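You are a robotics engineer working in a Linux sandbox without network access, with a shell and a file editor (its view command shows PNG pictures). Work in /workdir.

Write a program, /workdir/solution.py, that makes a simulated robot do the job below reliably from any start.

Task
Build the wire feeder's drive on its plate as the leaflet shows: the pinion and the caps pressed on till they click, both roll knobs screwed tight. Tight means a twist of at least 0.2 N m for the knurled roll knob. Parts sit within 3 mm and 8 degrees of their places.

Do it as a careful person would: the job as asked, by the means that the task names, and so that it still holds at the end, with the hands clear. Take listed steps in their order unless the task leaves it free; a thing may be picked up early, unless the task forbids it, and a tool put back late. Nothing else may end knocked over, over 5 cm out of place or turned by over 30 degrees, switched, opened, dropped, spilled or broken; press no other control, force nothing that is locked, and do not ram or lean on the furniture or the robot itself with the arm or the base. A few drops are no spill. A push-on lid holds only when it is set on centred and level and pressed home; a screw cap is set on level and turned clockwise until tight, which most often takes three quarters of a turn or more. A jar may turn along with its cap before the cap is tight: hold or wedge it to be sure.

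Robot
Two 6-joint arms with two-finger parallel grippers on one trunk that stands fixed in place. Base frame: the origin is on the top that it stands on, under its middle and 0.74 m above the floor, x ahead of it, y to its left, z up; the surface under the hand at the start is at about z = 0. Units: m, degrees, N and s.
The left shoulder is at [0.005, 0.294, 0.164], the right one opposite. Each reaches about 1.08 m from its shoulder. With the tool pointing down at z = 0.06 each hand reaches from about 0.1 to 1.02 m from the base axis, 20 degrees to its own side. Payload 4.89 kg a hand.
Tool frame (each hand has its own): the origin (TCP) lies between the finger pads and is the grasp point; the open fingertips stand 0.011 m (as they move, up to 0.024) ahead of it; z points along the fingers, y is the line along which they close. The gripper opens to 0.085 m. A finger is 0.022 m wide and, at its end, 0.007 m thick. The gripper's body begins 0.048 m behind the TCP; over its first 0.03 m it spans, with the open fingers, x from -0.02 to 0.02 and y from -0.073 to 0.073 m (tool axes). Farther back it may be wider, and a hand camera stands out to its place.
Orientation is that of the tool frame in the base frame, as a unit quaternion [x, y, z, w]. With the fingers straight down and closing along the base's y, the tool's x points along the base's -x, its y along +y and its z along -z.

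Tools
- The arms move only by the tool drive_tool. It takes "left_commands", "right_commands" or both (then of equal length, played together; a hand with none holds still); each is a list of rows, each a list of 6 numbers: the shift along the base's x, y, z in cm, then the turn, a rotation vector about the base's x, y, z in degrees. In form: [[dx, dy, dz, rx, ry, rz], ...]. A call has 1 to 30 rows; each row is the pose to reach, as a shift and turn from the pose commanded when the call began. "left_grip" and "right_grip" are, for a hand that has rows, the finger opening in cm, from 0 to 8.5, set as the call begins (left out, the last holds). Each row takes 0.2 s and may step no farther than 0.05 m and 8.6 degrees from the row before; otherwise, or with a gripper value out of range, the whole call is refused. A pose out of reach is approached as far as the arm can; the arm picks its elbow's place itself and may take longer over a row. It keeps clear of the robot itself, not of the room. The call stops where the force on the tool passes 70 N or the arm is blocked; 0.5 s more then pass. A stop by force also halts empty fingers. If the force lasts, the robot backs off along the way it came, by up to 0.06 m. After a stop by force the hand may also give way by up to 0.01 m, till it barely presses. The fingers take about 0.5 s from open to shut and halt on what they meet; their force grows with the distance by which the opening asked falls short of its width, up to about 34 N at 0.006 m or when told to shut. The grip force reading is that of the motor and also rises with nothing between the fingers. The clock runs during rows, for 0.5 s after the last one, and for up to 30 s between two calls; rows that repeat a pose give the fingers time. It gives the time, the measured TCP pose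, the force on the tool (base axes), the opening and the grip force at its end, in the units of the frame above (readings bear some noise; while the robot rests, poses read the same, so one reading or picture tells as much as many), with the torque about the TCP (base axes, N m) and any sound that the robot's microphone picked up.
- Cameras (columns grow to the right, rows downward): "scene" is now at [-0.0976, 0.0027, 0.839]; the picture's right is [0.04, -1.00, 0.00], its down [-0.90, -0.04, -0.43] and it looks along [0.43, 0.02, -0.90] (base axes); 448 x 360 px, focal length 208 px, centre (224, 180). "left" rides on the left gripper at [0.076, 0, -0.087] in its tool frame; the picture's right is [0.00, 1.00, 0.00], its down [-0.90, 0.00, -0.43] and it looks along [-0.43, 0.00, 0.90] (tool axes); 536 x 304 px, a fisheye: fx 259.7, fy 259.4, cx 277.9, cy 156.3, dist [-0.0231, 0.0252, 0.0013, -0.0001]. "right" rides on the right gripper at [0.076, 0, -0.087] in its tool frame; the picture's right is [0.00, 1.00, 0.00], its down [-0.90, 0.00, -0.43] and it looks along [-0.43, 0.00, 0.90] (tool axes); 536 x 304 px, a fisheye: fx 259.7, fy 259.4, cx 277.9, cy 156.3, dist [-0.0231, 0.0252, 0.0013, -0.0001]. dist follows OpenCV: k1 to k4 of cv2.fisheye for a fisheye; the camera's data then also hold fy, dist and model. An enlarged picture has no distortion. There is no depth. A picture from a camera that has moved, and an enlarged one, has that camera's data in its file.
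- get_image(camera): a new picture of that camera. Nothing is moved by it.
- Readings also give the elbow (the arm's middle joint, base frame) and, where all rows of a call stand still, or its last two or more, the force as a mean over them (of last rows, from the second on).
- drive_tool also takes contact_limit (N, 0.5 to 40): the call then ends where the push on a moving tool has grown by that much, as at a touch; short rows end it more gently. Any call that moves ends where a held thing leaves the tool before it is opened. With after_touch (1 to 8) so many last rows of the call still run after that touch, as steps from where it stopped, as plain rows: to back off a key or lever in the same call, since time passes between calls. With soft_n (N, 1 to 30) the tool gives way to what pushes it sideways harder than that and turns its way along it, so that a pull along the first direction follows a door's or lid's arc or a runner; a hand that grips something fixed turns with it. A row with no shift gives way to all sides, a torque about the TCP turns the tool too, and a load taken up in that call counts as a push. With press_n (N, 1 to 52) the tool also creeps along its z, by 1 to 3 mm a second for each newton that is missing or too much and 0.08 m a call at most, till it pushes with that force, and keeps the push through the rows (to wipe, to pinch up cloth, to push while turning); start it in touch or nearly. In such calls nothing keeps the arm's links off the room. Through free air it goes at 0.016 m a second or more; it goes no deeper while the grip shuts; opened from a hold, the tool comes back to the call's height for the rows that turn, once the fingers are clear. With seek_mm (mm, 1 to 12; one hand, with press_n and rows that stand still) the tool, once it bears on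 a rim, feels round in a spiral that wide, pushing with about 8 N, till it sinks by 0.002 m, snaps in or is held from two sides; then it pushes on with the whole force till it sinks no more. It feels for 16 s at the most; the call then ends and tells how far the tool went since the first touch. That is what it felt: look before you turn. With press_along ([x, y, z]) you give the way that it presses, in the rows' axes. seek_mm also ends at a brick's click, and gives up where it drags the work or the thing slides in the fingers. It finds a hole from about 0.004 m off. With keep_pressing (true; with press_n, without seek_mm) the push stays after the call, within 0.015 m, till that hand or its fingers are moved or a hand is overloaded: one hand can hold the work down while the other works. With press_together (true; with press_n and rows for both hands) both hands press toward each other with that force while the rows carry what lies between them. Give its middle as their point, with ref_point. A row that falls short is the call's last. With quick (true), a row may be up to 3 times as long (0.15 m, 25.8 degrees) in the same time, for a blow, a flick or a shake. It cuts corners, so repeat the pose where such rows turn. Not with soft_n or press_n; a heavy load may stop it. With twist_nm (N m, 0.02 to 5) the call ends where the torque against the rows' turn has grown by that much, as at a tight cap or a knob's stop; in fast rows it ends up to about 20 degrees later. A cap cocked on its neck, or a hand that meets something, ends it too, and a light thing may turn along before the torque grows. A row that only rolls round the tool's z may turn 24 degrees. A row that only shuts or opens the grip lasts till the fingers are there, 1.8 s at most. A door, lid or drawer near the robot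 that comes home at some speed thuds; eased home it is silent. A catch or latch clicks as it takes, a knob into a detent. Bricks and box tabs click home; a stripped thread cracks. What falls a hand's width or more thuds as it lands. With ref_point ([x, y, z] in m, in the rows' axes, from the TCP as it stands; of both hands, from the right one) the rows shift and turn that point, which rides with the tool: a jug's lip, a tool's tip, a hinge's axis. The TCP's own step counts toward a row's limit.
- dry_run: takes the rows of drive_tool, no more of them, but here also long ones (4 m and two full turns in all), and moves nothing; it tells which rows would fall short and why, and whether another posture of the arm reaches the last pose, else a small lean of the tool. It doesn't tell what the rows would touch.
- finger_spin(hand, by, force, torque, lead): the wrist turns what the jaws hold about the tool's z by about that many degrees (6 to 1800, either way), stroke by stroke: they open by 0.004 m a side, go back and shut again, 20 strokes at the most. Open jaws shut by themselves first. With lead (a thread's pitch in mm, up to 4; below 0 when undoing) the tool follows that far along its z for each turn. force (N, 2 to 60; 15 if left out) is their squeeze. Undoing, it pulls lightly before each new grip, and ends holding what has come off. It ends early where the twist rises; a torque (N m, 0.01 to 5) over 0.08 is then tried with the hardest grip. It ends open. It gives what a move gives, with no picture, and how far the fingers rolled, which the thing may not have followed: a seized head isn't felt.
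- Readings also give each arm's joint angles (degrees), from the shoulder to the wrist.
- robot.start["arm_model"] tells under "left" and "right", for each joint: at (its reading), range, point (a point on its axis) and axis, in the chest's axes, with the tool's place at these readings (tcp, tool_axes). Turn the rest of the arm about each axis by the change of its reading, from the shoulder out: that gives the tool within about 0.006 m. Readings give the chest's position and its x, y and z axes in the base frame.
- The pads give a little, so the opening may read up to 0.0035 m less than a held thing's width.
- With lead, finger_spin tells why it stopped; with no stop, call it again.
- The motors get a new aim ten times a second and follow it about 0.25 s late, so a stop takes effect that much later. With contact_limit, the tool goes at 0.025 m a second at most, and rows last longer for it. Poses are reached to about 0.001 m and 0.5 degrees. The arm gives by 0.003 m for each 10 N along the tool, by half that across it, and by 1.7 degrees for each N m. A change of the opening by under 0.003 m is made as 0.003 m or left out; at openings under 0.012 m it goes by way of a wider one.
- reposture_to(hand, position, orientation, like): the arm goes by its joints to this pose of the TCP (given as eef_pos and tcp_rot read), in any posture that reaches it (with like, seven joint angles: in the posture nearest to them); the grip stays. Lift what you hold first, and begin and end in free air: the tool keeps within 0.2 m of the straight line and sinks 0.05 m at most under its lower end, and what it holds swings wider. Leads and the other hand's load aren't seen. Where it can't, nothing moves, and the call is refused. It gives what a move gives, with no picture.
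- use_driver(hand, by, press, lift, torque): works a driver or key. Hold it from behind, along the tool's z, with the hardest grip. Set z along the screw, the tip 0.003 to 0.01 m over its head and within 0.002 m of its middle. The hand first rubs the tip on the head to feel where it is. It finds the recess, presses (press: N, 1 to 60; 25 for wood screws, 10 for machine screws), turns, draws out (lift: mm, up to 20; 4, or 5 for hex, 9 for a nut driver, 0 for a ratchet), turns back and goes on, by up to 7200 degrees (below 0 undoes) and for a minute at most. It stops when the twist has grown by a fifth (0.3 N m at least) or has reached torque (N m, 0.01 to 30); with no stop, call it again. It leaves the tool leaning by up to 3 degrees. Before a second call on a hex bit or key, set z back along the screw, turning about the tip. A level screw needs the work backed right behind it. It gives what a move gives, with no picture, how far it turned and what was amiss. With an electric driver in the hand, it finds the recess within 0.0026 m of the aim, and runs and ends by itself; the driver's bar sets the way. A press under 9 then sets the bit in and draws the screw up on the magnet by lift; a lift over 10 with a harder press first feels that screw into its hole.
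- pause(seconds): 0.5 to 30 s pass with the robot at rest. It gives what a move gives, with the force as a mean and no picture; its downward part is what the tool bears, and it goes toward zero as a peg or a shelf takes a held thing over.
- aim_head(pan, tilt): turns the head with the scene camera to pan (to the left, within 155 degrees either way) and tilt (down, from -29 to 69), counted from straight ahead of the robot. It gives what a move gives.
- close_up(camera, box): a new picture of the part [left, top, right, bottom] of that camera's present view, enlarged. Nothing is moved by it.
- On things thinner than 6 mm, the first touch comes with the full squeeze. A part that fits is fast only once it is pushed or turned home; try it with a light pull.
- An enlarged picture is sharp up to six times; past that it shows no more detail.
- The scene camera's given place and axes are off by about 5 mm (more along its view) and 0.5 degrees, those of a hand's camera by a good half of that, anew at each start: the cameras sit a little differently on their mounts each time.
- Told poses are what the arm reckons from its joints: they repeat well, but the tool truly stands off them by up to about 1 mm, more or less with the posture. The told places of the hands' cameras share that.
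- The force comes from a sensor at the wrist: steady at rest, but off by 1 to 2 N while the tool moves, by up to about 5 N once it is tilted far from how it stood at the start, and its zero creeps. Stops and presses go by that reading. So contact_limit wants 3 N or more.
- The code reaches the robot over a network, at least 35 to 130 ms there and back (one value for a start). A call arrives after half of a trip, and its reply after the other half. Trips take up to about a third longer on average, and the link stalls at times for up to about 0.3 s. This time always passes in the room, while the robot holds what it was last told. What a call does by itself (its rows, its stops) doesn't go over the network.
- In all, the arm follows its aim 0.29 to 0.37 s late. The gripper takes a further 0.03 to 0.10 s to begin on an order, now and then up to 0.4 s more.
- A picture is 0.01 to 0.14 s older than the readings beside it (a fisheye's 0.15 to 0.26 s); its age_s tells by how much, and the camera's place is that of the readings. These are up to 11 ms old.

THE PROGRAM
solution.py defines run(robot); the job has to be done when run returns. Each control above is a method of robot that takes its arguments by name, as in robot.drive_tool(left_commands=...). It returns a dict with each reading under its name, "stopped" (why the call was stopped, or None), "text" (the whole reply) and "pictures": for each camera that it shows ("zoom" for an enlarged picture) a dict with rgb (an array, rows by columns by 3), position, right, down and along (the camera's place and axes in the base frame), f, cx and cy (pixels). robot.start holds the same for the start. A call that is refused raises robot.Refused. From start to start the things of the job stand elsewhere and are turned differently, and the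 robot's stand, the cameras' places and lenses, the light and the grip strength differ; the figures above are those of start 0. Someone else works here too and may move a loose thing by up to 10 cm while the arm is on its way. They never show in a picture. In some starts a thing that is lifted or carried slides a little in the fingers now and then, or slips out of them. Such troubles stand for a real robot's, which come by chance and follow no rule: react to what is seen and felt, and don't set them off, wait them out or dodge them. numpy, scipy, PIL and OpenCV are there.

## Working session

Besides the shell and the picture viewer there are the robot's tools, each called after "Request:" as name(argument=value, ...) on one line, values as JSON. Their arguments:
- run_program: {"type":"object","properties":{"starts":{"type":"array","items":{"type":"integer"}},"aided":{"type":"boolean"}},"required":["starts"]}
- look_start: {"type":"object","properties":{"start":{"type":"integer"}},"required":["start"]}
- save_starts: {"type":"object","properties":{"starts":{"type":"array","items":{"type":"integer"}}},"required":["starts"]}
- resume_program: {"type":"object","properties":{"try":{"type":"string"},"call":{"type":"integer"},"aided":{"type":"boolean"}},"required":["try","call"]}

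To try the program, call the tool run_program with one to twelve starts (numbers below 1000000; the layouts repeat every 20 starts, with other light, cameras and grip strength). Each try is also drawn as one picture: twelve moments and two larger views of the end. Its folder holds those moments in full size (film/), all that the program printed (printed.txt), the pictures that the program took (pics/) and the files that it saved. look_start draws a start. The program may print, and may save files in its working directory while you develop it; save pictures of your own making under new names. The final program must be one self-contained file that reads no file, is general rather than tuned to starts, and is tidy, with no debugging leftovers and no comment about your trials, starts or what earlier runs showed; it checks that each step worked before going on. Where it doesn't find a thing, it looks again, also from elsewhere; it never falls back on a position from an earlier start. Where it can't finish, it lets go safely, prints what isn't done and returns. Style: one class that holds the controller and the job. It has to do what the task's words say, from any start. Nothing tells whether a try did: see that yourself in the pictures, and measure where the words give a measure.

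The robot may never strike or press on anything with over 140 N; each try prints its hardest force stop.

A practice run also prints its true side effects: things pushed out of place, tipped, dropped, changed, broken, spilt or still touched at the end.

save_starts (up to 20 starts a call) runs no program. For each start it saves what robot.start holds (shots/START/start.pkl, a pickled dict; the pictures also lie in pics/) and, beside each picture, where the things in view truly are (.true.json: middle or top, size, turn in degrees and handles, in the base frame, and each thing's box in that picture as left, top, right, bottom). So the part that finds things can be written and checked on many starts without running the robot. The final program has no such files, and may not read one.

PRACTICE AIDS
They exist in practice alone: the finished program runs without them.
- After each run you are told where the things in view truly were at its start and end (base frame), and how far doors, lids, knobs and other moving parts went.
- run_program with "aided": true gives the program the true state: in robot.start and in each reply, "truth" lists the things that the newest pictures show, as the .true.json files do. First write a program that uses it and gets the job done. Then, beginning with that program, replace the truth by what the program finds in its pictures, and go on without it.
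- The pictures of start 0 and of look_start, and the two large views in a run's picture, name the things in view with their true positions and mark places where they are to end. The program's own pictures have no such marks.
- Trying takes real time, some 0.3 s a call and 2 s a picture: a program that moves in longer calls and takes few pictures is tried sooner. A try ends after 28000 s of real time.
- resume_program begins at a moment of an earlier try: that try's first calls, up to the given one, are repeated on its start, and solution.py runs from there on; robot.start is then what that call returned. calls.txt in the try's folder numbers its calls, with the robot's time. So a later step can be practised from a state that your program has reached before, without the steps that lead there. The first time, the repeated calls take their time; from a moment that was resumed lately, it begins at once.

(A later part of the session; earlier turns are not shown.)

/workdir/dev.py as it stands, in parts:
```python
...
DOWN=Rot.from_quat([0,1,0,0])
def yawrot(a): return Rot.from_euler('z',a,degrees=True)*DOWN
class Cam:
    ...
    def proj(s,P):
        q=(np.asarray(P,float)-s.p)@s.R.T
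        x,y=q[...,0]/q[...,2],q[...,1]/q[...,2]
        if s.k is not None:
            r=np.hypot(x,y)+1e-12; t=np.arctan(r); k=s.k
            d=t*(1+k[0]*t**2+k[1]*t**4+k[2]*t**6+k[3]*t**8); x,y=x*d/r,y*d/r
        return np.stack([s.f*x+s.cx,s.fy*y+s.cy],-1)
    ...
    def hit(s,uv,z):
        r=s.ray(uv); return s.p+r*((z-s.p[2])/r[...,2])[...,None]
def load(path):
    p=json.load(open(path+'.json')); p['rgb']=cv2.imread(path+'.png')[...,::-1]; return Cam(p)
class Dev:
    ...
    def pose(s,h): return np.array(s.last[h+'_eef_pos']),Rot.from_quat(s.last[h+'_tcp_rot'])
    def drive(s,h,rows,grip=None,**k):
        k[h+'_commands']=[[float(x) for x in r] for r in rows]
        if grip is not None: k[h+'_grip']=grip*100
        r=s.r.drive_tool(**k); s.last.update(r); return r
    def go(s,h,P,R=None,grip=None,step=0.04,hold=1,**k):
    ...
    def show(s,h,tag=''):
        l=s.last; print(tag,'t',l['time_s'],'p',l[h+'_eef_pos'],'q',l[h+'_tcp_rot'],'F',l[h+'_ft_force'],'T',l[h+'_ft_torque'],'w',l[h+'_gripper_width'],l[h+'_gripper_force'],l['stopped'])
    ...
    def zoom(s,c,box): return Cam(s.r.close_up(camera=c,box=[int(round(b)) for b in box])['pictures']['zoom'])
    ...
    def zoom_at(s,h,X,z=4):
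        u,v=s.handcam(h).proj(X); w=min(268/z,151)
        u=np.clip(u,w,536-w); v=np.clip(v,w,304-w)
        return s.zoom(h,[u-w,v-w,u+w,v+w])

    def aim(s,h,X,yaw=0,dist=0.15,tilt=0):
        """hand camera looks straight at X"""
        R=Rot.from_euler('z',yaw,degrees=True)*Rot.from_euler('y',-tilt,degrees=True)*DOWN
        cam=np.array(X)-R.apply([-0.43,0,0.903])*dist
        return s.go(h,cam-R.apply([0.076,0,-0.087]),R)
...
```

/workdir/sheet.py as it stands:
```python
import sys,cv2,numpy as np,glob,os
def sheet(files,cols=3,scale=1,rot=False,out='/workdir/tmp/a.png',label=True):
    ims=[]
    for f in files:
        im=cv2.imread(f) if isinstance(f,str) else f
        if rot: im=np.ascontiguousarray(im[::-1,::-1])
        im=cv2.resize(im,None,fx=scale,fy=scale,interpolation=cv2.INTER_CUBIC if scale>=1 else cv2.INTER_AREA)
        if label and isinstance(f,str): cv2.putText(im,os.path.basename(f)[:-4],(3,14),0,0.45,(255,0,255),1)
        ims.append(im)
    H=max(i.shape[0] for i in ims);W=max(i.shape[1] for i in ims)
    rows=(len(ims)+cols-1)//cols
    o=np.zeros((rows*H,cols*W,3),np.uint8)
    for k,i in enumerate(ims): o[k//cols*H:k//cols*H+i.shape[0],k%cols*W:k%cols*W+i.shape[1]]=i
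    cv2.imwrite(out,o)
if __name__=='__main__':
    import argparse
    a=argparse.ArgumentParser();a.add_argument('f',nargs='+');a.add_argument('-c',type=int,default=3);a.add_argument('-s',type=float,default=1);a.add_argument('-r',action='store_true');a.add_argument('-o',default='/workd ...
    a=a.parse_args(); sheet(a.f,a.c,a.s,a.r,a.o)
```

View /workdir/tmp/a.png

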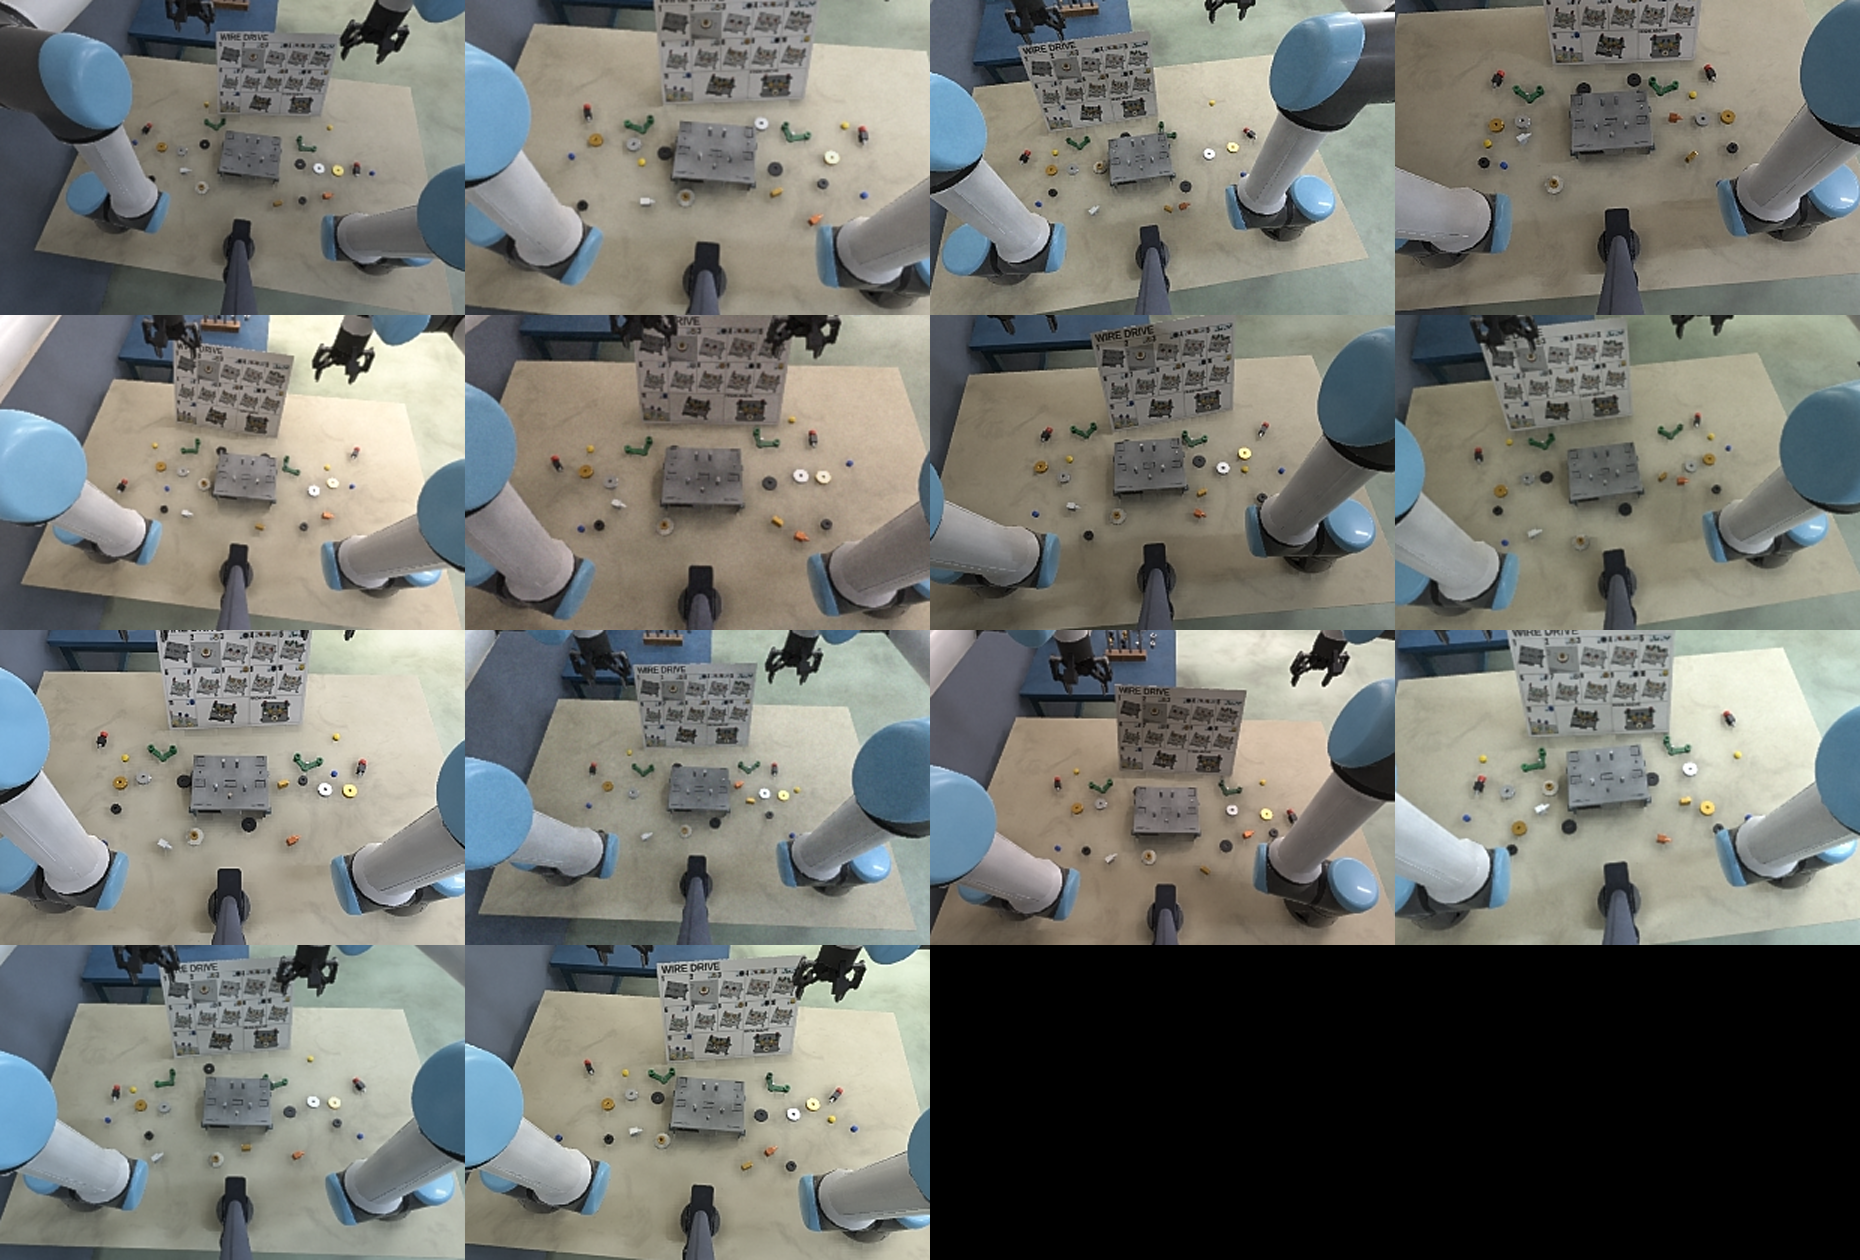

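```bash
cd /workdir; cat > solution.py <<'E'
import sys; sys.path.insert(0,'/workdir')
from dev import *
def run(robot):
    d=Dev(robot)
    d.go('right',[0.5,-0.45,0.36])
    d.go('left',[0.40,0.25,0.20]); d.show('left')
    def dry(h,P,yaw):
        p,r=d.pose(h); w=(yawrot(yaw)*r.inv()).as_rotvec(degrees=True)
        rows=[list(np.r_[(np.array(P)+[0,0,0.15]-p)*100,w]),list(np.r_[(np.array(P)-p)*100,w])]
        return robot.dry_run(**{h+'_commands':[[float(x) for x in q] for q in rows]})
    for P in ([0.3,0.3,0.025],[0.17,0.283,0.025],[0.131,0.31,0.025],[0.221,0.351,0.025],[0.13,0.1,0.025],[0.15,0.0,0.025]):
        for yaw in (0,90,-90):
            r=dry('left',P,yaw); print('L',P,yaw,r['text'])
    print(r.keys())
    d.go('left',[0.45,0.55,0.36])
    d.go('right',[0.4,-0.1,0.2])
    for P in ([0.3,0.3,0.025],[0.17,0.283,0.025],[0.131,0.31,0.025],[0.221,0.351,0.025],[0.13,0.1,0.025],[0.15,0.0,0.025]):
        for yaw in (0,90):
            r=dry('right',P,yaw); print('R',P,yaw,r['text'])
    # gripper portraits
    d.go('right',[0.3,-0.12,0.25],yawrot(-90))
    R=Rot.from_euler('z',-90,degrees=True)*Rot.from_euler('y',-64,degrees=True)*DOWN
    d.go('left',[0.35,0.35,0.32],yawrot(-90))
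    d.go('left',[0.3,0.13,0.335],R); d.show('left')
    for yaw in (-90,0):
      d.go('right',[0.3,-0.12,0.25],yawrot(yaw))
      for g in (0.085,0.04,0.0):
        d.drive('right',[[0]*6]*4,g); d.show('right')
        d.zoom_at('left',[0.3,-0.12,0.31],2)
    d.zoom('scene',[150,100,300,250])
E
```

```text
(no output)
```

Request:
run_program(starts=[5], aided=true)

```text
start 5: the program ran to its end; ended at 37 s after 52 calls; force stops 0; side effects: none; picture: runs/008_start5/film.png
truly, at the start (base frame, m): centre wire guide middle [0.168, -0.114, 0.014], turned -102.0 degrees; inlet wire guide middle [0.265, 0.26, 0.013], turned -52.0 degrees; outlet wire guide middle [0.154, -0.169, 0.013], turned -94.0 degrees; roll gear middle [0.328, 0.146, 0.005], turned -97.0 degrees; grooved feed roll middle [0.325, 0.238, 0.007], turned -102.0 degrees; plain pressure roll middle [0.348, 0.329, 0.007], turned -70.0 degrees; left pressure arm middle [0.411, 0.223, 0.017], turned -103.0 degrees; spring tensioner middle [0.378, 0.382, 0.012], turned -86.0 degrees; roll gear middle [0.208, -0.051, 0.005], turned -81.0 degrees; grooved feed roll middle [0.343, -0.232, 0.007], turned -86.0 degrees; plain pressure roll middle [0.362, -0.312, 0.007], turned -80.0 degrees; right pressure arm middle [0.413, -0.194, 0.017], turned -94.0 degrees; spring tensioner middle [0.475, -0.417, 0.012], turned -91.0 degrees; motor pinion middle [0.149, 0.15, 0.011], turned -69.0 degrees; knurled roll knob middle [0.17, 0.283, 0.009], turned -118.0 degrees; axle cap middle [0.482, 0.327, 0.007], turned -104.0 degrees
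truly, at the end (base frame, m): centre wire guide middle [0.168, -0.114, 0.014], turned -102.0 degrees; inlet wire guide middle [0.265, 0.26, 0.013], turned -52.0 degrees; outlet wire guide middle [0.154, -0.169, 0.013], turned -94.0 degrees; roll gear middle [0.328, 0.146, 0.005], turned -97.0 degrees; grooved feed roll middle [0.325, 0.238, 0.007], turned -102.0 degrees; plain pressure roll middle [0.348, 0.329, 0.007], turned -70.0 degrees; left pressure arm middle [0.411, 0.223, 0.017], turned -103.0 degrees; spring tensioner middle [0.378, 0.382, 0.012], turned -86.0 degrees; roll gear middle [0.208, -0.051, 0.005], turned -81.0 degrees; grooved feed roll middle [0.343, -0.232, 0.007], turned -86.0 degrees; plain pressure roll middle [0.362, -0.312, 0.007], turned -80.0 degrees; right pressure arm middle [0.413, -0.194, 0.017], turned -94.0 degrees; spring tensioner middle [0.475, -0.417, 0.012], turned -91.0 degrees; motor pinion middle [0.149, 0.15, 0.011], turned -69.0 degrees; knurled roll knob middle [0.17, 0.283, 0.009], turned -118.0 degrees; axle cap middle [0.482, 0.327, 0.007], turned -104.0 degrees
ar posture reaches the last pose from here; it does with the tool turned by [0.0, 15.0, 0.0] degrees about the base axes)
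R [0.3, 0.3, 0.025] 90 right hand would fall short: row 2 (row 2: the arm would meet the other arm; short by 0.111 m and 0.0 degrees; another posture of the arm reaches the last pose)
R [0.17, 0.283, 0.025] 0 right hand would fall short: row 1, 2 (row 1: the arm would meet the other arm; short by 0.104 m and 0.0 degrees; no clear posture reaches the last pose from here)
R [0.17, 0.283, 0.025] 90 right hand would fall short: row 1, 2 (row 1: the arm would meet the other arm; short by 0.119 m and 24.0 degrees; no clear posture reaches the last pose from here)
R [0.131, 0.31, 0.025] 0 right hand would fall short: row 1, 2 (row 1: the arm would meet the other arm; short by 0.155 m and 0.0 degrees; no clear posture reaches the last pose from here)
R [0.131, 0.31, 0.025] 90 right hand would fall short: row 1, 2 (row 1: the arm would meet the other arm; short by 0.165 m and 31.0 degrees; no clear posture reaches the last pose from here)
R [0.221, 0.351, 0.025] 0 right hand would fall short: row 1, 2 (row 1: the arm would meet the other arm; short by 0.121 m and 0.0 degrees; no clear posture reaches the last pose from here)
R [0.221, 0.351, 0.025] 90 right hand would fall short: row 1, 2 (row 1: the arm would meet the other arm; short by 0.138 m and 26.0 degrees; no clear posture reaches the last pose from here)
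R [0.13, 0.1, 0.025] 0 every row is in reach
R [0.13, 0.1, 0.025] 90 every row is in reach
R [0.15, 0.0, 0.025] 0 every row is in reach
R [0.15, 0.0, 0.025] 90 every row is in reach
 t 20.9 p [0.3004, 0.13, 0.3357] q [0.598, 0.6, -0.377, 0.375] F [-1.4, -1.9, -0.7] T [0.05, -0.04, 0.22] w 0.0853 0.0 None
 t 23.5 p [0.3004, -0.1199, 0.2499] q [0.708, 0.706, -0.001, 0.002] F [1.2, 0.9, 0.8] T [-0.12, 0.16, 0.0] w 0.0853 0.1 None
 t 25.5 p [0.3003, -0.1199, 0.2499] q [0.708, 0.706, -0.001, 0.002] F [0.9, 0.3, 0.6] T [-0.04, 0.14, -0.01] w 0.04 0.1 None
 t 27.3 p [0.3004, -0.1199, 0.2499] q [0.708, 0.706, -0.001, 0.002] F [0.9, 0.8, 0.7] T [-0.11, 0.13, -0.01] w 0.0 23.0 None
 t 32.8 p [0.3003, -0.1198, 0.2496] q [-0.001, 1.0, -0.002, 0.0] F [0.0, 0.2, 0.4] T [-0.04, 0.0, -0.01] w 0.0853 0.1 None
 t 34.7 p [0.3002, -0.1198, 0.2502] q [-0.001, 1.0, -0.002, 0.0] F [-0.2, 0.7, 0.4] T [-0.11, -0.01, -0.01] w 0.04 0.1 None
 t 36.7 p [0.3002, -0.1198, 0.2502] q [-0.001, 1.0, -0.002, 0.0] F [-0.3, 1.0, 0.6] T [-0.15, -0.04, -0.01] w 0.0 22.8 None
```

```bash
cd /workdir; head -22 runs/008_start5/printed.txt | cut -c1-330; P=runs/008_start5/pics; python3 sheet.py -r -c 3 -s 1 $(ls $P/*zoom.png | head -6)
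```

```text
 t 4.6 p [0.3999, 0.2506, 0.2] q [0.0, 1.0, 0.0, 0.0] F [0.2, 0.3, 0.3] T [-0.03, 0.02, 0.02] w 0.0853 0.0 None
L [0.3, 0.3, 0.025] 0 every row is in reach
L [0.3, 0.3, 0.025] 90 every row is in reach
L [0.3, 0.3, 0.025] -90 every row is in reach
L [0.17, 0.283, 0.025] 0 left hand would fall short: row 2 (row 2: the arm would meet the robot's body; short by 0.136 m and 0.0 degrees; no clear posture reaches the last pose from here; it does with the tool turned by [21.0, 21.0, 0.0] degrees about the base axes)
L [0.17, 0.283, 0.025] 90 left hand would fall short: row 1, 2 (row 1: the arm would meet the robot's body; short by 0.029 m and 11.0 degrees; no clear posture reaches the last pose from here; it does with the tool turned by [11.0, 11.0, 0.0] degrees about the base axes)
L [0.17, 0.283, 0.025] -90 left hand would fall short: row 1, 2 (row 1: the arm would meet the robot's body; short by 0.028 m and 11.0 degrees; no clear posture reaches the last pose from here; it does with the tool turned by [11.0, 11.0, 0.0] degrees about the base axes)
L [0.131, 0.31, 0.025] 0 left hand would fall short: row 1, 2 (row 1: the arm would meet the robot's body; short by 0.046 m and 0.0 degrees; no clear posture reaches the last pose from here)
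L [0.131, 0.31, 0.025] 90 left hand would fall short: row 1, 2 (row 1: the arm would meet the robot's body; short by 0.077 m and 25.0 degrees; no clear posture reaches the last pose from here; it does with the tool turned by [21.0, 21.0, 0.0] degrees about the base axes)
L [0.131, 0.31, 0.025] -90 left hand would fall short: row 1, 2 (row 1: the arm would meet the robot's body; short by 0.079 m and 26.0 degrees; no clear posture reaches the last pose from here)
L [0.221, 0.351, 0.025] 0 left hand would fall short: row 2 (row 2: the arm would meet the robot's body; short by 0.128 m and 0.0 degrees; no clear posture reaches the last pose from here; it does with the tool turned by [0.0, 30.0, 0.0] degrees about the base axes)
L [0.221, 0.351, 0.025] 90 left hand would fall short: row 1, 2 (row 1: the arm would meet the robot's body; short by 0.018 m and 8.0 degrees; no clear posture reaches the last pose from here; it does with the tool turned by [15.0, 0.0, 0.0] degrees about the base axes)
L [0.221, 0.351, 0.025] -90 left hand would fall short: row 1, 2 (row 1: the arm would meet the robot's body; short by 0.023 m and 10.0 degrees; no clear posture reaches the last pose from here; it does with the tool turned by [15.0, 0.0, 0.0] degrees about the base axes)
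L [0.13, 0.1, 0.025] 0 every row is in reach
L [0.13, 0.1, 0.025] 90 every row is in reach
L [0.13, 0.1, 0.025] -90 every row is in reach
L [0.15, 0.0, 0.025] 0 every row is in reach
L [0.15, 0.0, 0.025] 90 every row is in reach
L [0.15, 0.0, 0.025] -90 every row is in reach
dict_keys(['stopped', 'text', 'every row is in reach', 'truth', 'pictures'])
R [0.3, 0.3, 0.025] 0 right hand would fall short: row 2 (row 2: the arm would meet the other arm; short by 0.129 m and 0.0 degrees; no clear posture reaches the last pose from here; it does with the tool turned by [0.0, 15.0, 0.0] degrees about the base axes)
R [0.3, 0.3, 0.025] 90 right hand would fall short: row 2 (row 2: the arm would meet the other arm; short by 0.111 m and 0.0 degrees; another posture of the arm reaches the last pose)
```

View /workdir/tmp/a.png

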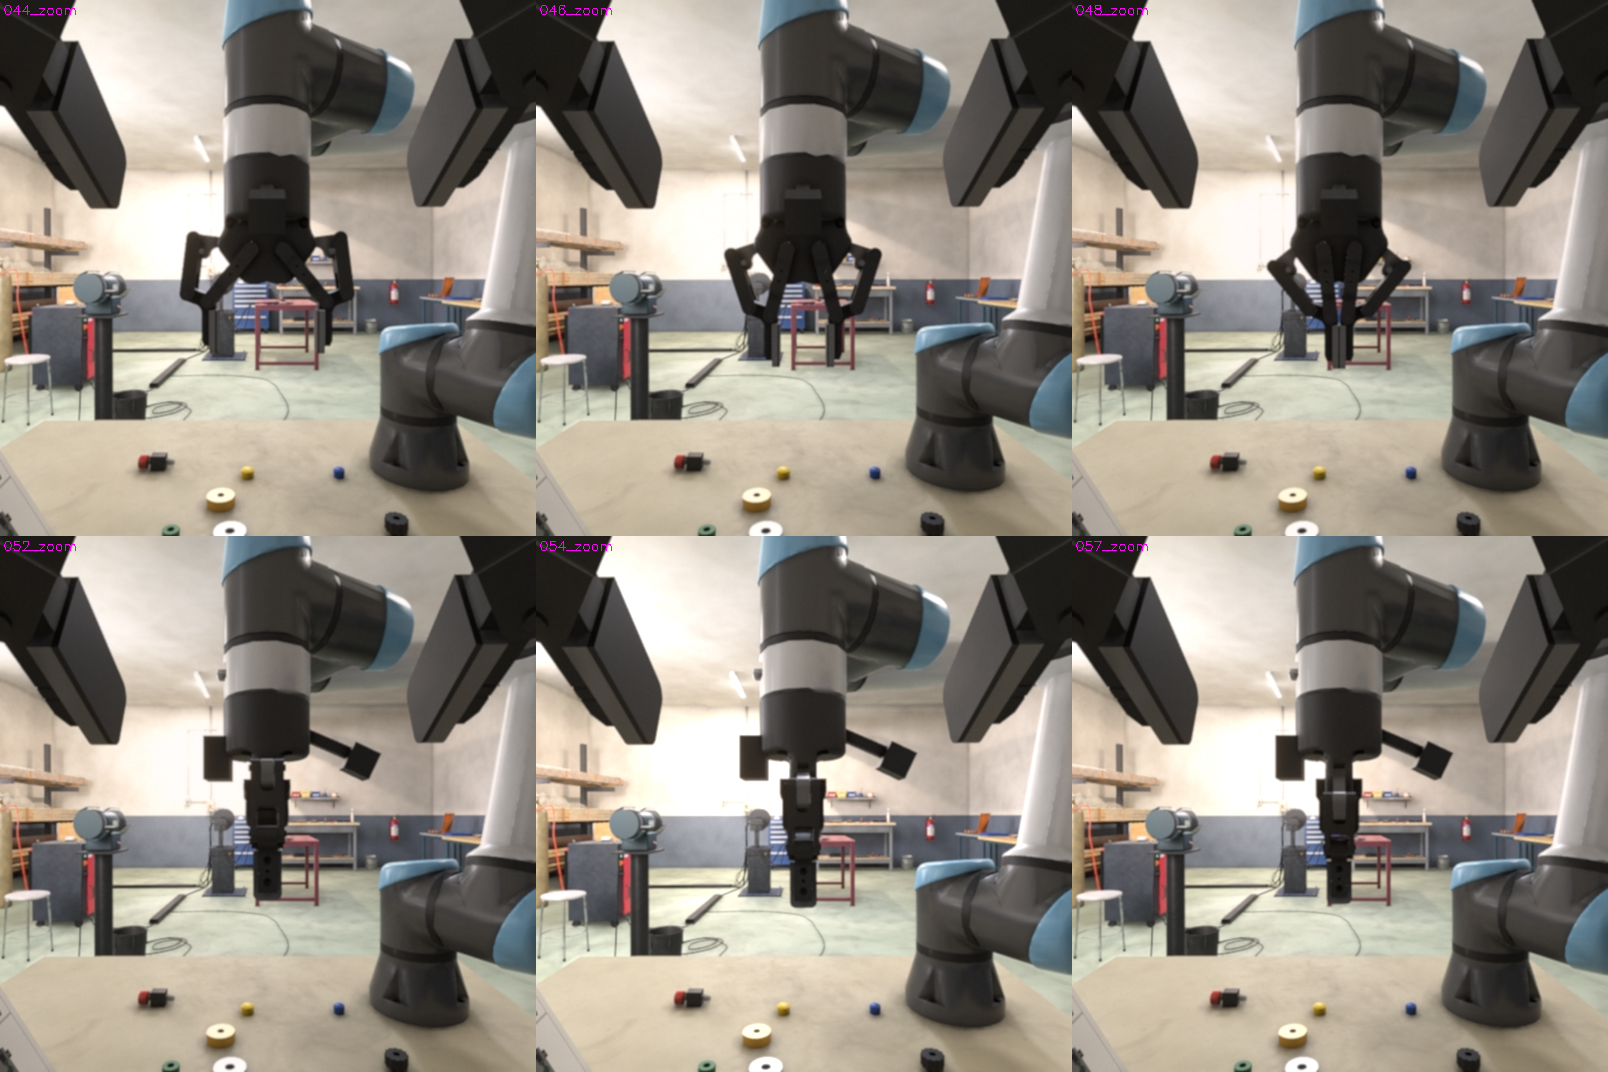

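```bash
cd /workdir; python3 - <<'E'
from dev import *
P='runs/008_start5/pics/'
outs=[]
for n in (44,46,48,54):
    c=load(P+f'{n:03d}_zoom')
    v,u=np.mgrid[0:640,0:(560 if n!=54 else 640)]; W=u.shape[1]
    X=np.stack([0.3003-(u-W/2)*0.0003*(1),np.full(u.shape,-0.1199),0.25+(540-v)*0.0003],-1)
    uv=(c.proj(X)-0.5).astype(np.float32)
    o=cv2.remap(np.ascontiguousarray(c.rgb),uv[...,0],uv[...,1],cv2.INTER_CUBIC)
    o=(255*(o/255.)**0.55).astype(np.uint8)
    for m in range(-90,91,10):
        k=int(W/2+m/0.3); cv2.line(o,(k,0),(k,640),(255,255,0) if m else (255,0,0),1) if m%20==0 else None; cv2.putText(o,str(m),(k-10,12),0,0.35,(255,0,0),1)
    for m in range(-20,161,20):
        k=int(540-m/0.3); cv2.line(o,(0,k),(W,k),(255,255,0) if m else (255,0,0),1); cv2.putText(o,str(m),(2,k-2),0,0.35,(255,0,0),1)
    outs.append(np.ascontiguousarray(o[...,::-1]))
from sheet import sheet
sheet(outs,2)
E
```

```text
(no output)
```

View /workdir/tmp/a.png

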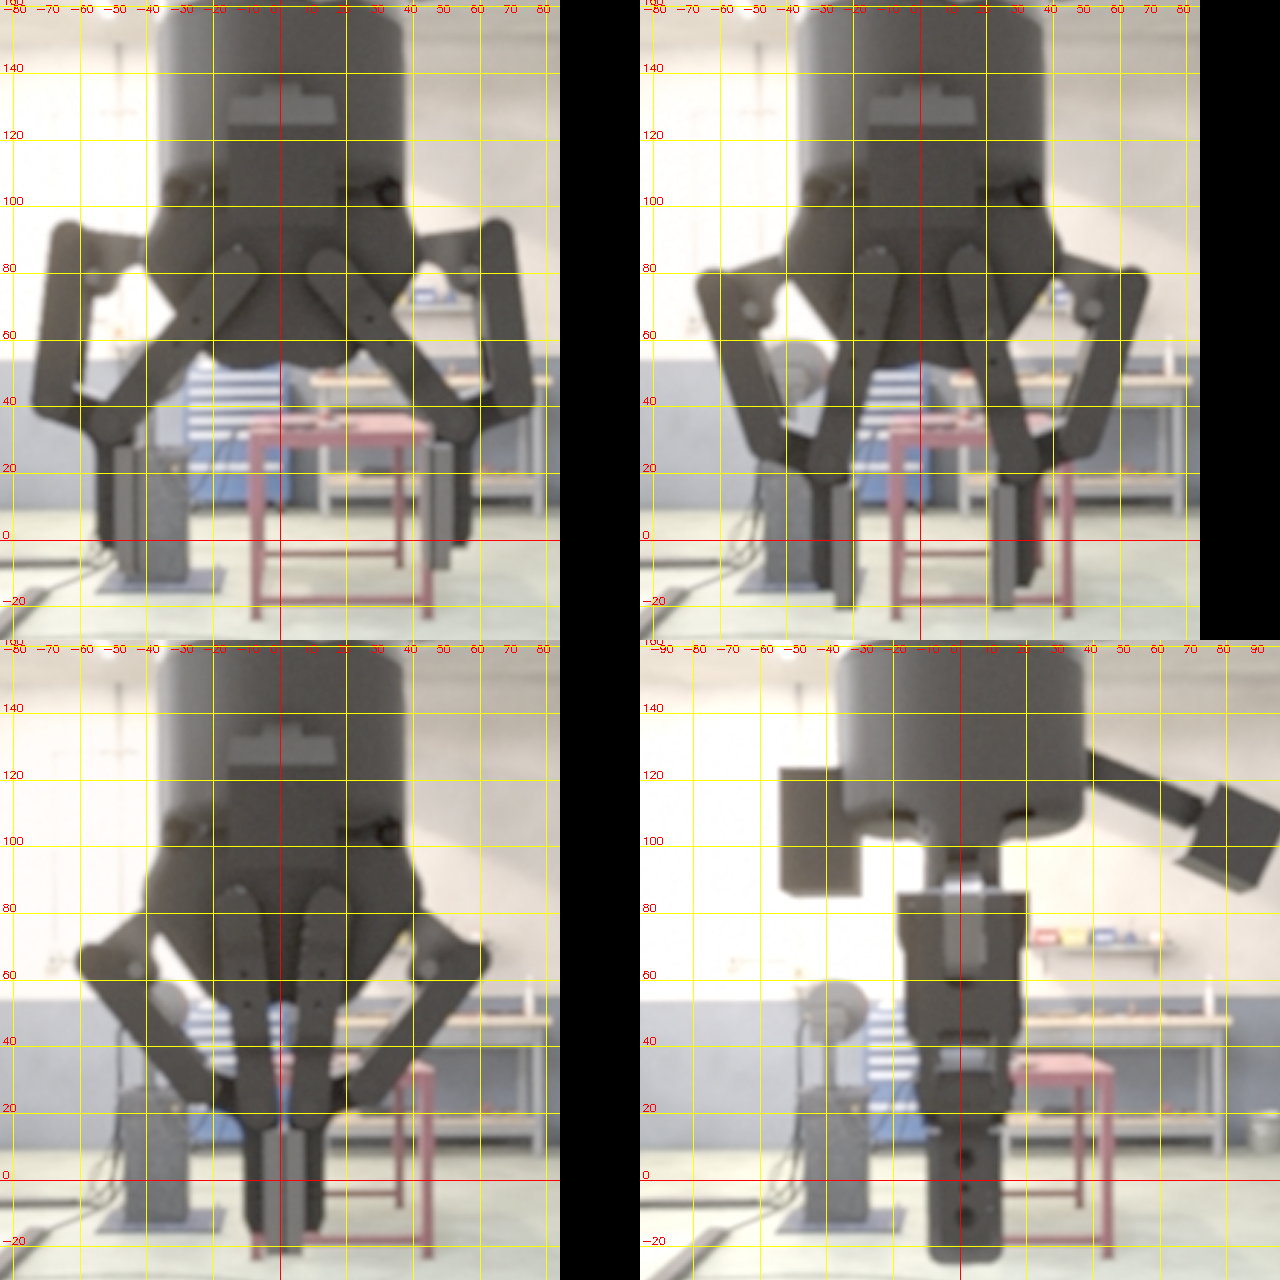

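```bash
cd /workdir; python3 - <<'E'
from dev import *
import json
for s in (18,):
    c=load(f'shots/{s}/pics/000_scene')
    for t in json.load(open(f'shots/{s}/pics/000_scene.true.json'))['things']: print(t['name'],t['centre'],t['yaw'])
    # sheet coordinates -> picture
    for n,(x,y) in dict(plate=(237,1097),blueL=(103,1124),blueR=(359,1137),knobR=(337,1123),yelR=(311,1059),yelL=(133,1090)).items():
        print(n,c.hit([x/1.5+70,(y-945)/1.5+70],0.066 if n=='plate' else 0.01).round(3))
E
```

```text
centre wire guide [0.181, -0.031, 0.014] -83.0
inlet wire guide [0.146, 0.233, 0.013] -51.0
outlet wire guide [0.165, -0.188, 0.013] -67.0
roll gear [0.473, 0.102, 0.005] -116.0
grooved feed roll [0.315, 0.238, 0.007] -78.0
plain pressure roll [0.321, 0.316, 0.007] -83.0
left pressure arm [0.419, 0.246, 0.017] -60.0
spring tensioner [0.361, 0.406, 0.012] -86.0
roll gear [0.311, -0.172, 0.005] -104.0
grooved feed roll [0.347, -0.25, 0.007] -89.0
plain pressure roll [0.345, -0.319, 0.007] -78.0
right pressure arm [0.421, -0.129, 0.017] -86.0
spring tensioner [0.413, -0.412, 0.012] -63.0
motor pinion [0.145, 0.06, 0.011] -109.0
knurled roll knob [0.215, 0.272, 0.009] -94.0
axle cap [0.379, 0.353, 0.007] -109.0
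plate [ 0.327 -0.005  0.066]
blueL [0.247 0.419 0.01 ]
blueR [ 0.227 -0.387  0.01 ]
knobR [ 0.273 -0.325  0.01 ]
yelR [ 0.52  -0.266  0.01 ]
yelL [0.374 0.346 0.01 ]
```

```bash
cd /workdir; cat >> dev.py <<'E'
def aim_pose(X,yaw,dist,tilt):
    R=Rot.from_euler('z',yaw,degrees=True)*Rot.from_euler('y',-tilt,degrees=True)*DOWN
    return np.array(X)-R.apply([-0.43,0,0.903])*dist-R.apply([0.076,0,-0.087]),R
def try_go(d,h,way):
    p,r=d.pose(h)
    rows=[[float(x) for x in np.r_[(np.array(P)-p)*100,(R*r.inv()).as_rotvec(degrees=True)]] for P,R in way]
    t=d.r.dry_run(**{h+'_commands':rows})['text']
    if 'every row' not in t: print('no:',t[:110]); return False
    for P,R in way: d.go(h,P,R)
    return True
E
cat > solution.py <<'E'
import sys; sys.path.insert(0,'/workdir')
from dev import *
def run(robot):
    d=Dev(robot); h='right'; rec=[]
    def keep(tag,c):
        rec.append(dict(tag=tag,cam=c,pose=d.pose(h),joints=d.last[h+'_joint angles'])); pickle.dump(rec,open('rec.pkl','wb'))
    d.go('left',[0.45,0.55,0.36])
    d.go(h,[0.36,-0.1,0.3])
    C=np.array([0.327,-0.005,0.066])
    for yaw,tilt in ((0,-20),(0,25),(-80,15),(-80,-15),(0,0),(80,-15),(80,20),(130,10)):
        d.aim(h,C,yaw,0.22 if tilt<0 else 0.2,tilt); d.show(h)
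        for dx,dy in ((-0.04,-0.055),(-0.04,0.055),(0.04,-0.055),(0.04,0.055)):
            keep('plate',d.zoom_at(h,C+[dx,dy,0],3.5))
    parts=dict(centre=[0.181,-0.031,0.014],pinion=[0.145,0.06,0.011],outlet=[0.165,-0.188,0.013],gear=[0.311,-0.172,0.005],feed=[0.347,-0.25,0.007],press=[0.345,-0.319,0.007],
      knob=[0.275,-0.322,0.009],blue=[0.23,-0.382,0.007],tens=[0.413,-0.412,0.012],yellow=[0.52,-0.262,0.007],arm=[0.421,-0.129,0.017])
    for n,X in parts.items():
        views=[(90,0.19,-15),(100,0.19,30),(135,0.19,38),(60,0.2,30)] if n not in('centre','pinion') else [(90,0.2,-15),(90,0.2,30),(120,0.22,10)]
        if n in('tens','yellow'): views=[(90,0.19,-20),(90,0.19,38),(20,0.19,30)]
        if n=='arm': views=[(90,0.23,-20),(90,0.22,30),(40,0.23,10),(0,0.23,-20)]
        if n=='blue': views=[(135,0.21,0),(145,0.19,38)]
        for yaw,dist,tilt in views:
            P,R=aim_pose(X,yaw,dist,tilt); p,r=d.pose(h)
            if try_go(d,h,[([p[0],p[1],0.2],r),([P[0],P[1],0.2],R),(P,R)]):
                keep(n,d.zoom_at(h,X,6 if n!='arm' else 4.5)); print(n,yaw,tilt)
E
```

```text
(no output)
```

Request:
run_program(starts=[18], aided=true)

```text
start 18: the program ran to its end; ended at 189 s after 188 calls; force stops 0; side effects: none; picture: runs/009_start18/film.png
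truly, at the start (base frame, m): centre wire guide middle [0.181, -0.031, 0.014], turned -83.0 degrees; inlet wire guide middle [0.146, 0.233, 0.013], turned -51.0 degrees; outlet wire guide middle [0.165, -0.188, 0.013], turned -67.0 degrees; roll gear middle [0.473, 0.102, 0.005], turned -116.0 degrees; grooved feed roll middle [0.315, 0.238, 0.007], turned -78.0 degrees; plain pressure roll middle [0.321, 0.316, 0.007], turned -83.0 degrees; left pressure arm middle [0.419, 0.246, 0.017], turned -60.0 degrees; spring tensioner middle [0.361, 0.406, 0.012], turned -86.0 degrees; roll gear middle [0.311, -0.172, 0.005], turned -104.0 degrees; grooved feed roll middle [0.347, -0.25, 0.007], turned -89.0 degrees; plain pressure roll middle [0.345, -0.319, 0.007], turned -78.0 degrees; right pressure arm middle [0.421, -0.129, 0.017], turned -86.0 degrees; spring tensioner middle [0.413, -0.412, 0.012], turned -63.0 degrees; motor pinion middle [0.145, 0.06, 0.011], turned -109.0 degrees; knurled roll knob middle [0.215, 0.272, 0.009], turned -94.0 degrees; axle cap middle [0.379, 0.353, 0.007], turned -109.0 degrees
truly, at the end (base frame, m): centre wire guide middle [0.181, -0.031, 0.014], turned -83.0 degrees; inlet wire guide middle [0.146, 0.233, 0.013], turned -51.0 degrees; outlet wire guide middle [0.165, -0.188, 0.013], turned -67.0 degrees; roll gear middle [0.473, 0.102, 0.005], turned -116.0 degrees; grooved feed roll middle [0.315, 0.238, 0.007], turned -78.0 degrees; plain pressure roll middle [0.321, 0.316, 0.007], turned -83.0 degrees; left pressure arm middle [0.419, 0.246, 0.017], turned -60.0 degrees; spring tensioner middle [0.361, 0.406, 0.012], turned -86.0 degrees; roll gear middle [0.311, -0.172, 0.005], turned -104.0 degrees; grooved feed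 roll middle [0.347, -0.25, 0.007], turned -89.0 degrees; plain pressure roll middle [0.345, -0.319, 0.007], turned -78.0 degrees; right pressure arm middle [0.421, -0.129, 0.017], turned -86.0 degrees; spring tensioner middle [0.413, -0.412, 0.012], turned -63.0 degrees; motor pinion middle [0.195, 0.077, 0.011], turned -110.0 degrees; knurled roll knob middle [0.215, 0.272, 0.009], turned -94.0 degrees; axle cap middle [0.379, 0.353, 0.007], turned -109.0 degrees
1 None
 t 9.2 p [0.278, -0.0056, 0.1471] q [-0.002, 0.976, 0.004, 0.216] F [0.3, -0.9, 0.1] T [0.11, 0.06, 0.06] w 0.0852 0.0 None
 t 12.9 p [0.3213, 0.0288, 0.1535] q [0.641, 0.757, -0.084, 0.098] F [0.8, -0.7, -0.1] T [0.09, 0.08, -0.02] w 0.0852 0.1 None
 t 15.3 p [0.3293, -0.0157, 0.1791] q [0.636, 0.761, 0.083, -0.096] F [-0.7, 0.0, 0.3] T [-0.01, -0.09, -0.03] w 0.0852 0.0 None
 t 19.1 p [0.3169, -0.005, 0.1591] q [0.001, 1.0, -0.003, -0.001] F [0.6, -0.8, 0.8] T [0.12, 0.07, 0.0] w 0.0852 0.1 None
 t 22.9 p [0.3281, 0.0053, 0.1793] q [-0.639, 0.758, -0.085, -0.102] F [1.4, -0.1, -0.3] T [-0.01, 0.18, -0.07] w 0.0852 0.1 None
 t 25.5 p [0.3201, -0.0455, 0.1501] q [-0.634, 0.754, 0.113, 0.134] F [-1.3, -0.5, 0.8] T [0.03, -0.13, -0.05] w 0.0852 0.0 None
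 t 28.5 p [0.3441, -0.0248, 0.1565] q [0.903, -0.421, -0.08, -0.035] F [-0.3, -0.9, -0.1] T [0.13, -0.06, -0.02] w 0.0852 0.0 None
centre 90 -15
centre 90 30
centre 120 10
pinion 90 -15
pinion 90 30
pinion 120 10
outlet 90 -15
no: right hand would fall short: row 2, 3 (row 2: the arm would meet the robot's body; short by 0.02 m and 14.0 de
no: right hand would fall short: row 3 (row 3: the arm would meet the robot's body; short by 0.123 m and 0.0 degre
no: right hand would fall short: row 2, 3 (row 2: the arm can't take that pose from this posture; short by 0.019 m
gear 90 -15
gear 100 30
gear 135 38
no: right hand would fall short: row 3 (row 3: the arm would meet the robot's body; short by 0.041 m and 0.0 degre
feed 90 -15
feed 100 30
feed 135 38
no: right hand would fall short: row 3 (row 3: the arm would meet the robot's body; short by 0.013 m and 0.0 degre
press 90 -15
press 100 30
press 135 38
no: right hand would fall short: row 3 (row 3: the arm would meet the robot's body; short by 0.105 m and 0.0 degre
knob 90 -15
no: right hand would fall short: row 3 (row 3: the arm would meet the robot's body; short by 0.118 m and 0.0 degre
knob 135 38
no: right hand would fall short: row 2, 3 (row 2: the arm would meet the robot's body; short by 0.036 m and 41.0 d
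no: right hand would fall short: row 3 (row 3: the arm would meet the robot's body; short by 0.024 m and 0.0 degre
no: right hand would fall short: row 2, 3 (row 2: joint 6 at its end (1 is at the shoulder); short by 0.024 m and 
tens 90 -20
tens 90 38
no: right hand would fall short: row 3 (row 3: the arm would meet the robot's body; short by 0.033 m and 0.0 degre
yellow 90 -20
yellow 90 38
yellow 20 30
arm 90 -20
arm 90 30
arm 40 10
arm 0 -20
```

```bash
cd /workdir; python3 - <<'E'
from dev import *
from sheet import sheet
rec=pickle.load(open('runs/009_start18/rec.pkl','rb'))
ims=[]
for i,r in enumerate(rec):
    if r['tag']!='plate':
        im=np.ascontiguousarray(r['cam'].rgb[::-1,::-1,::-1]); cv2.putText(im,f"{i} {r['tag']}",(5,25),0,0.9,(255,0,255),2); ims.append(im)
sheet(ims,6,0.58)
E
```

```text
(no output)
```

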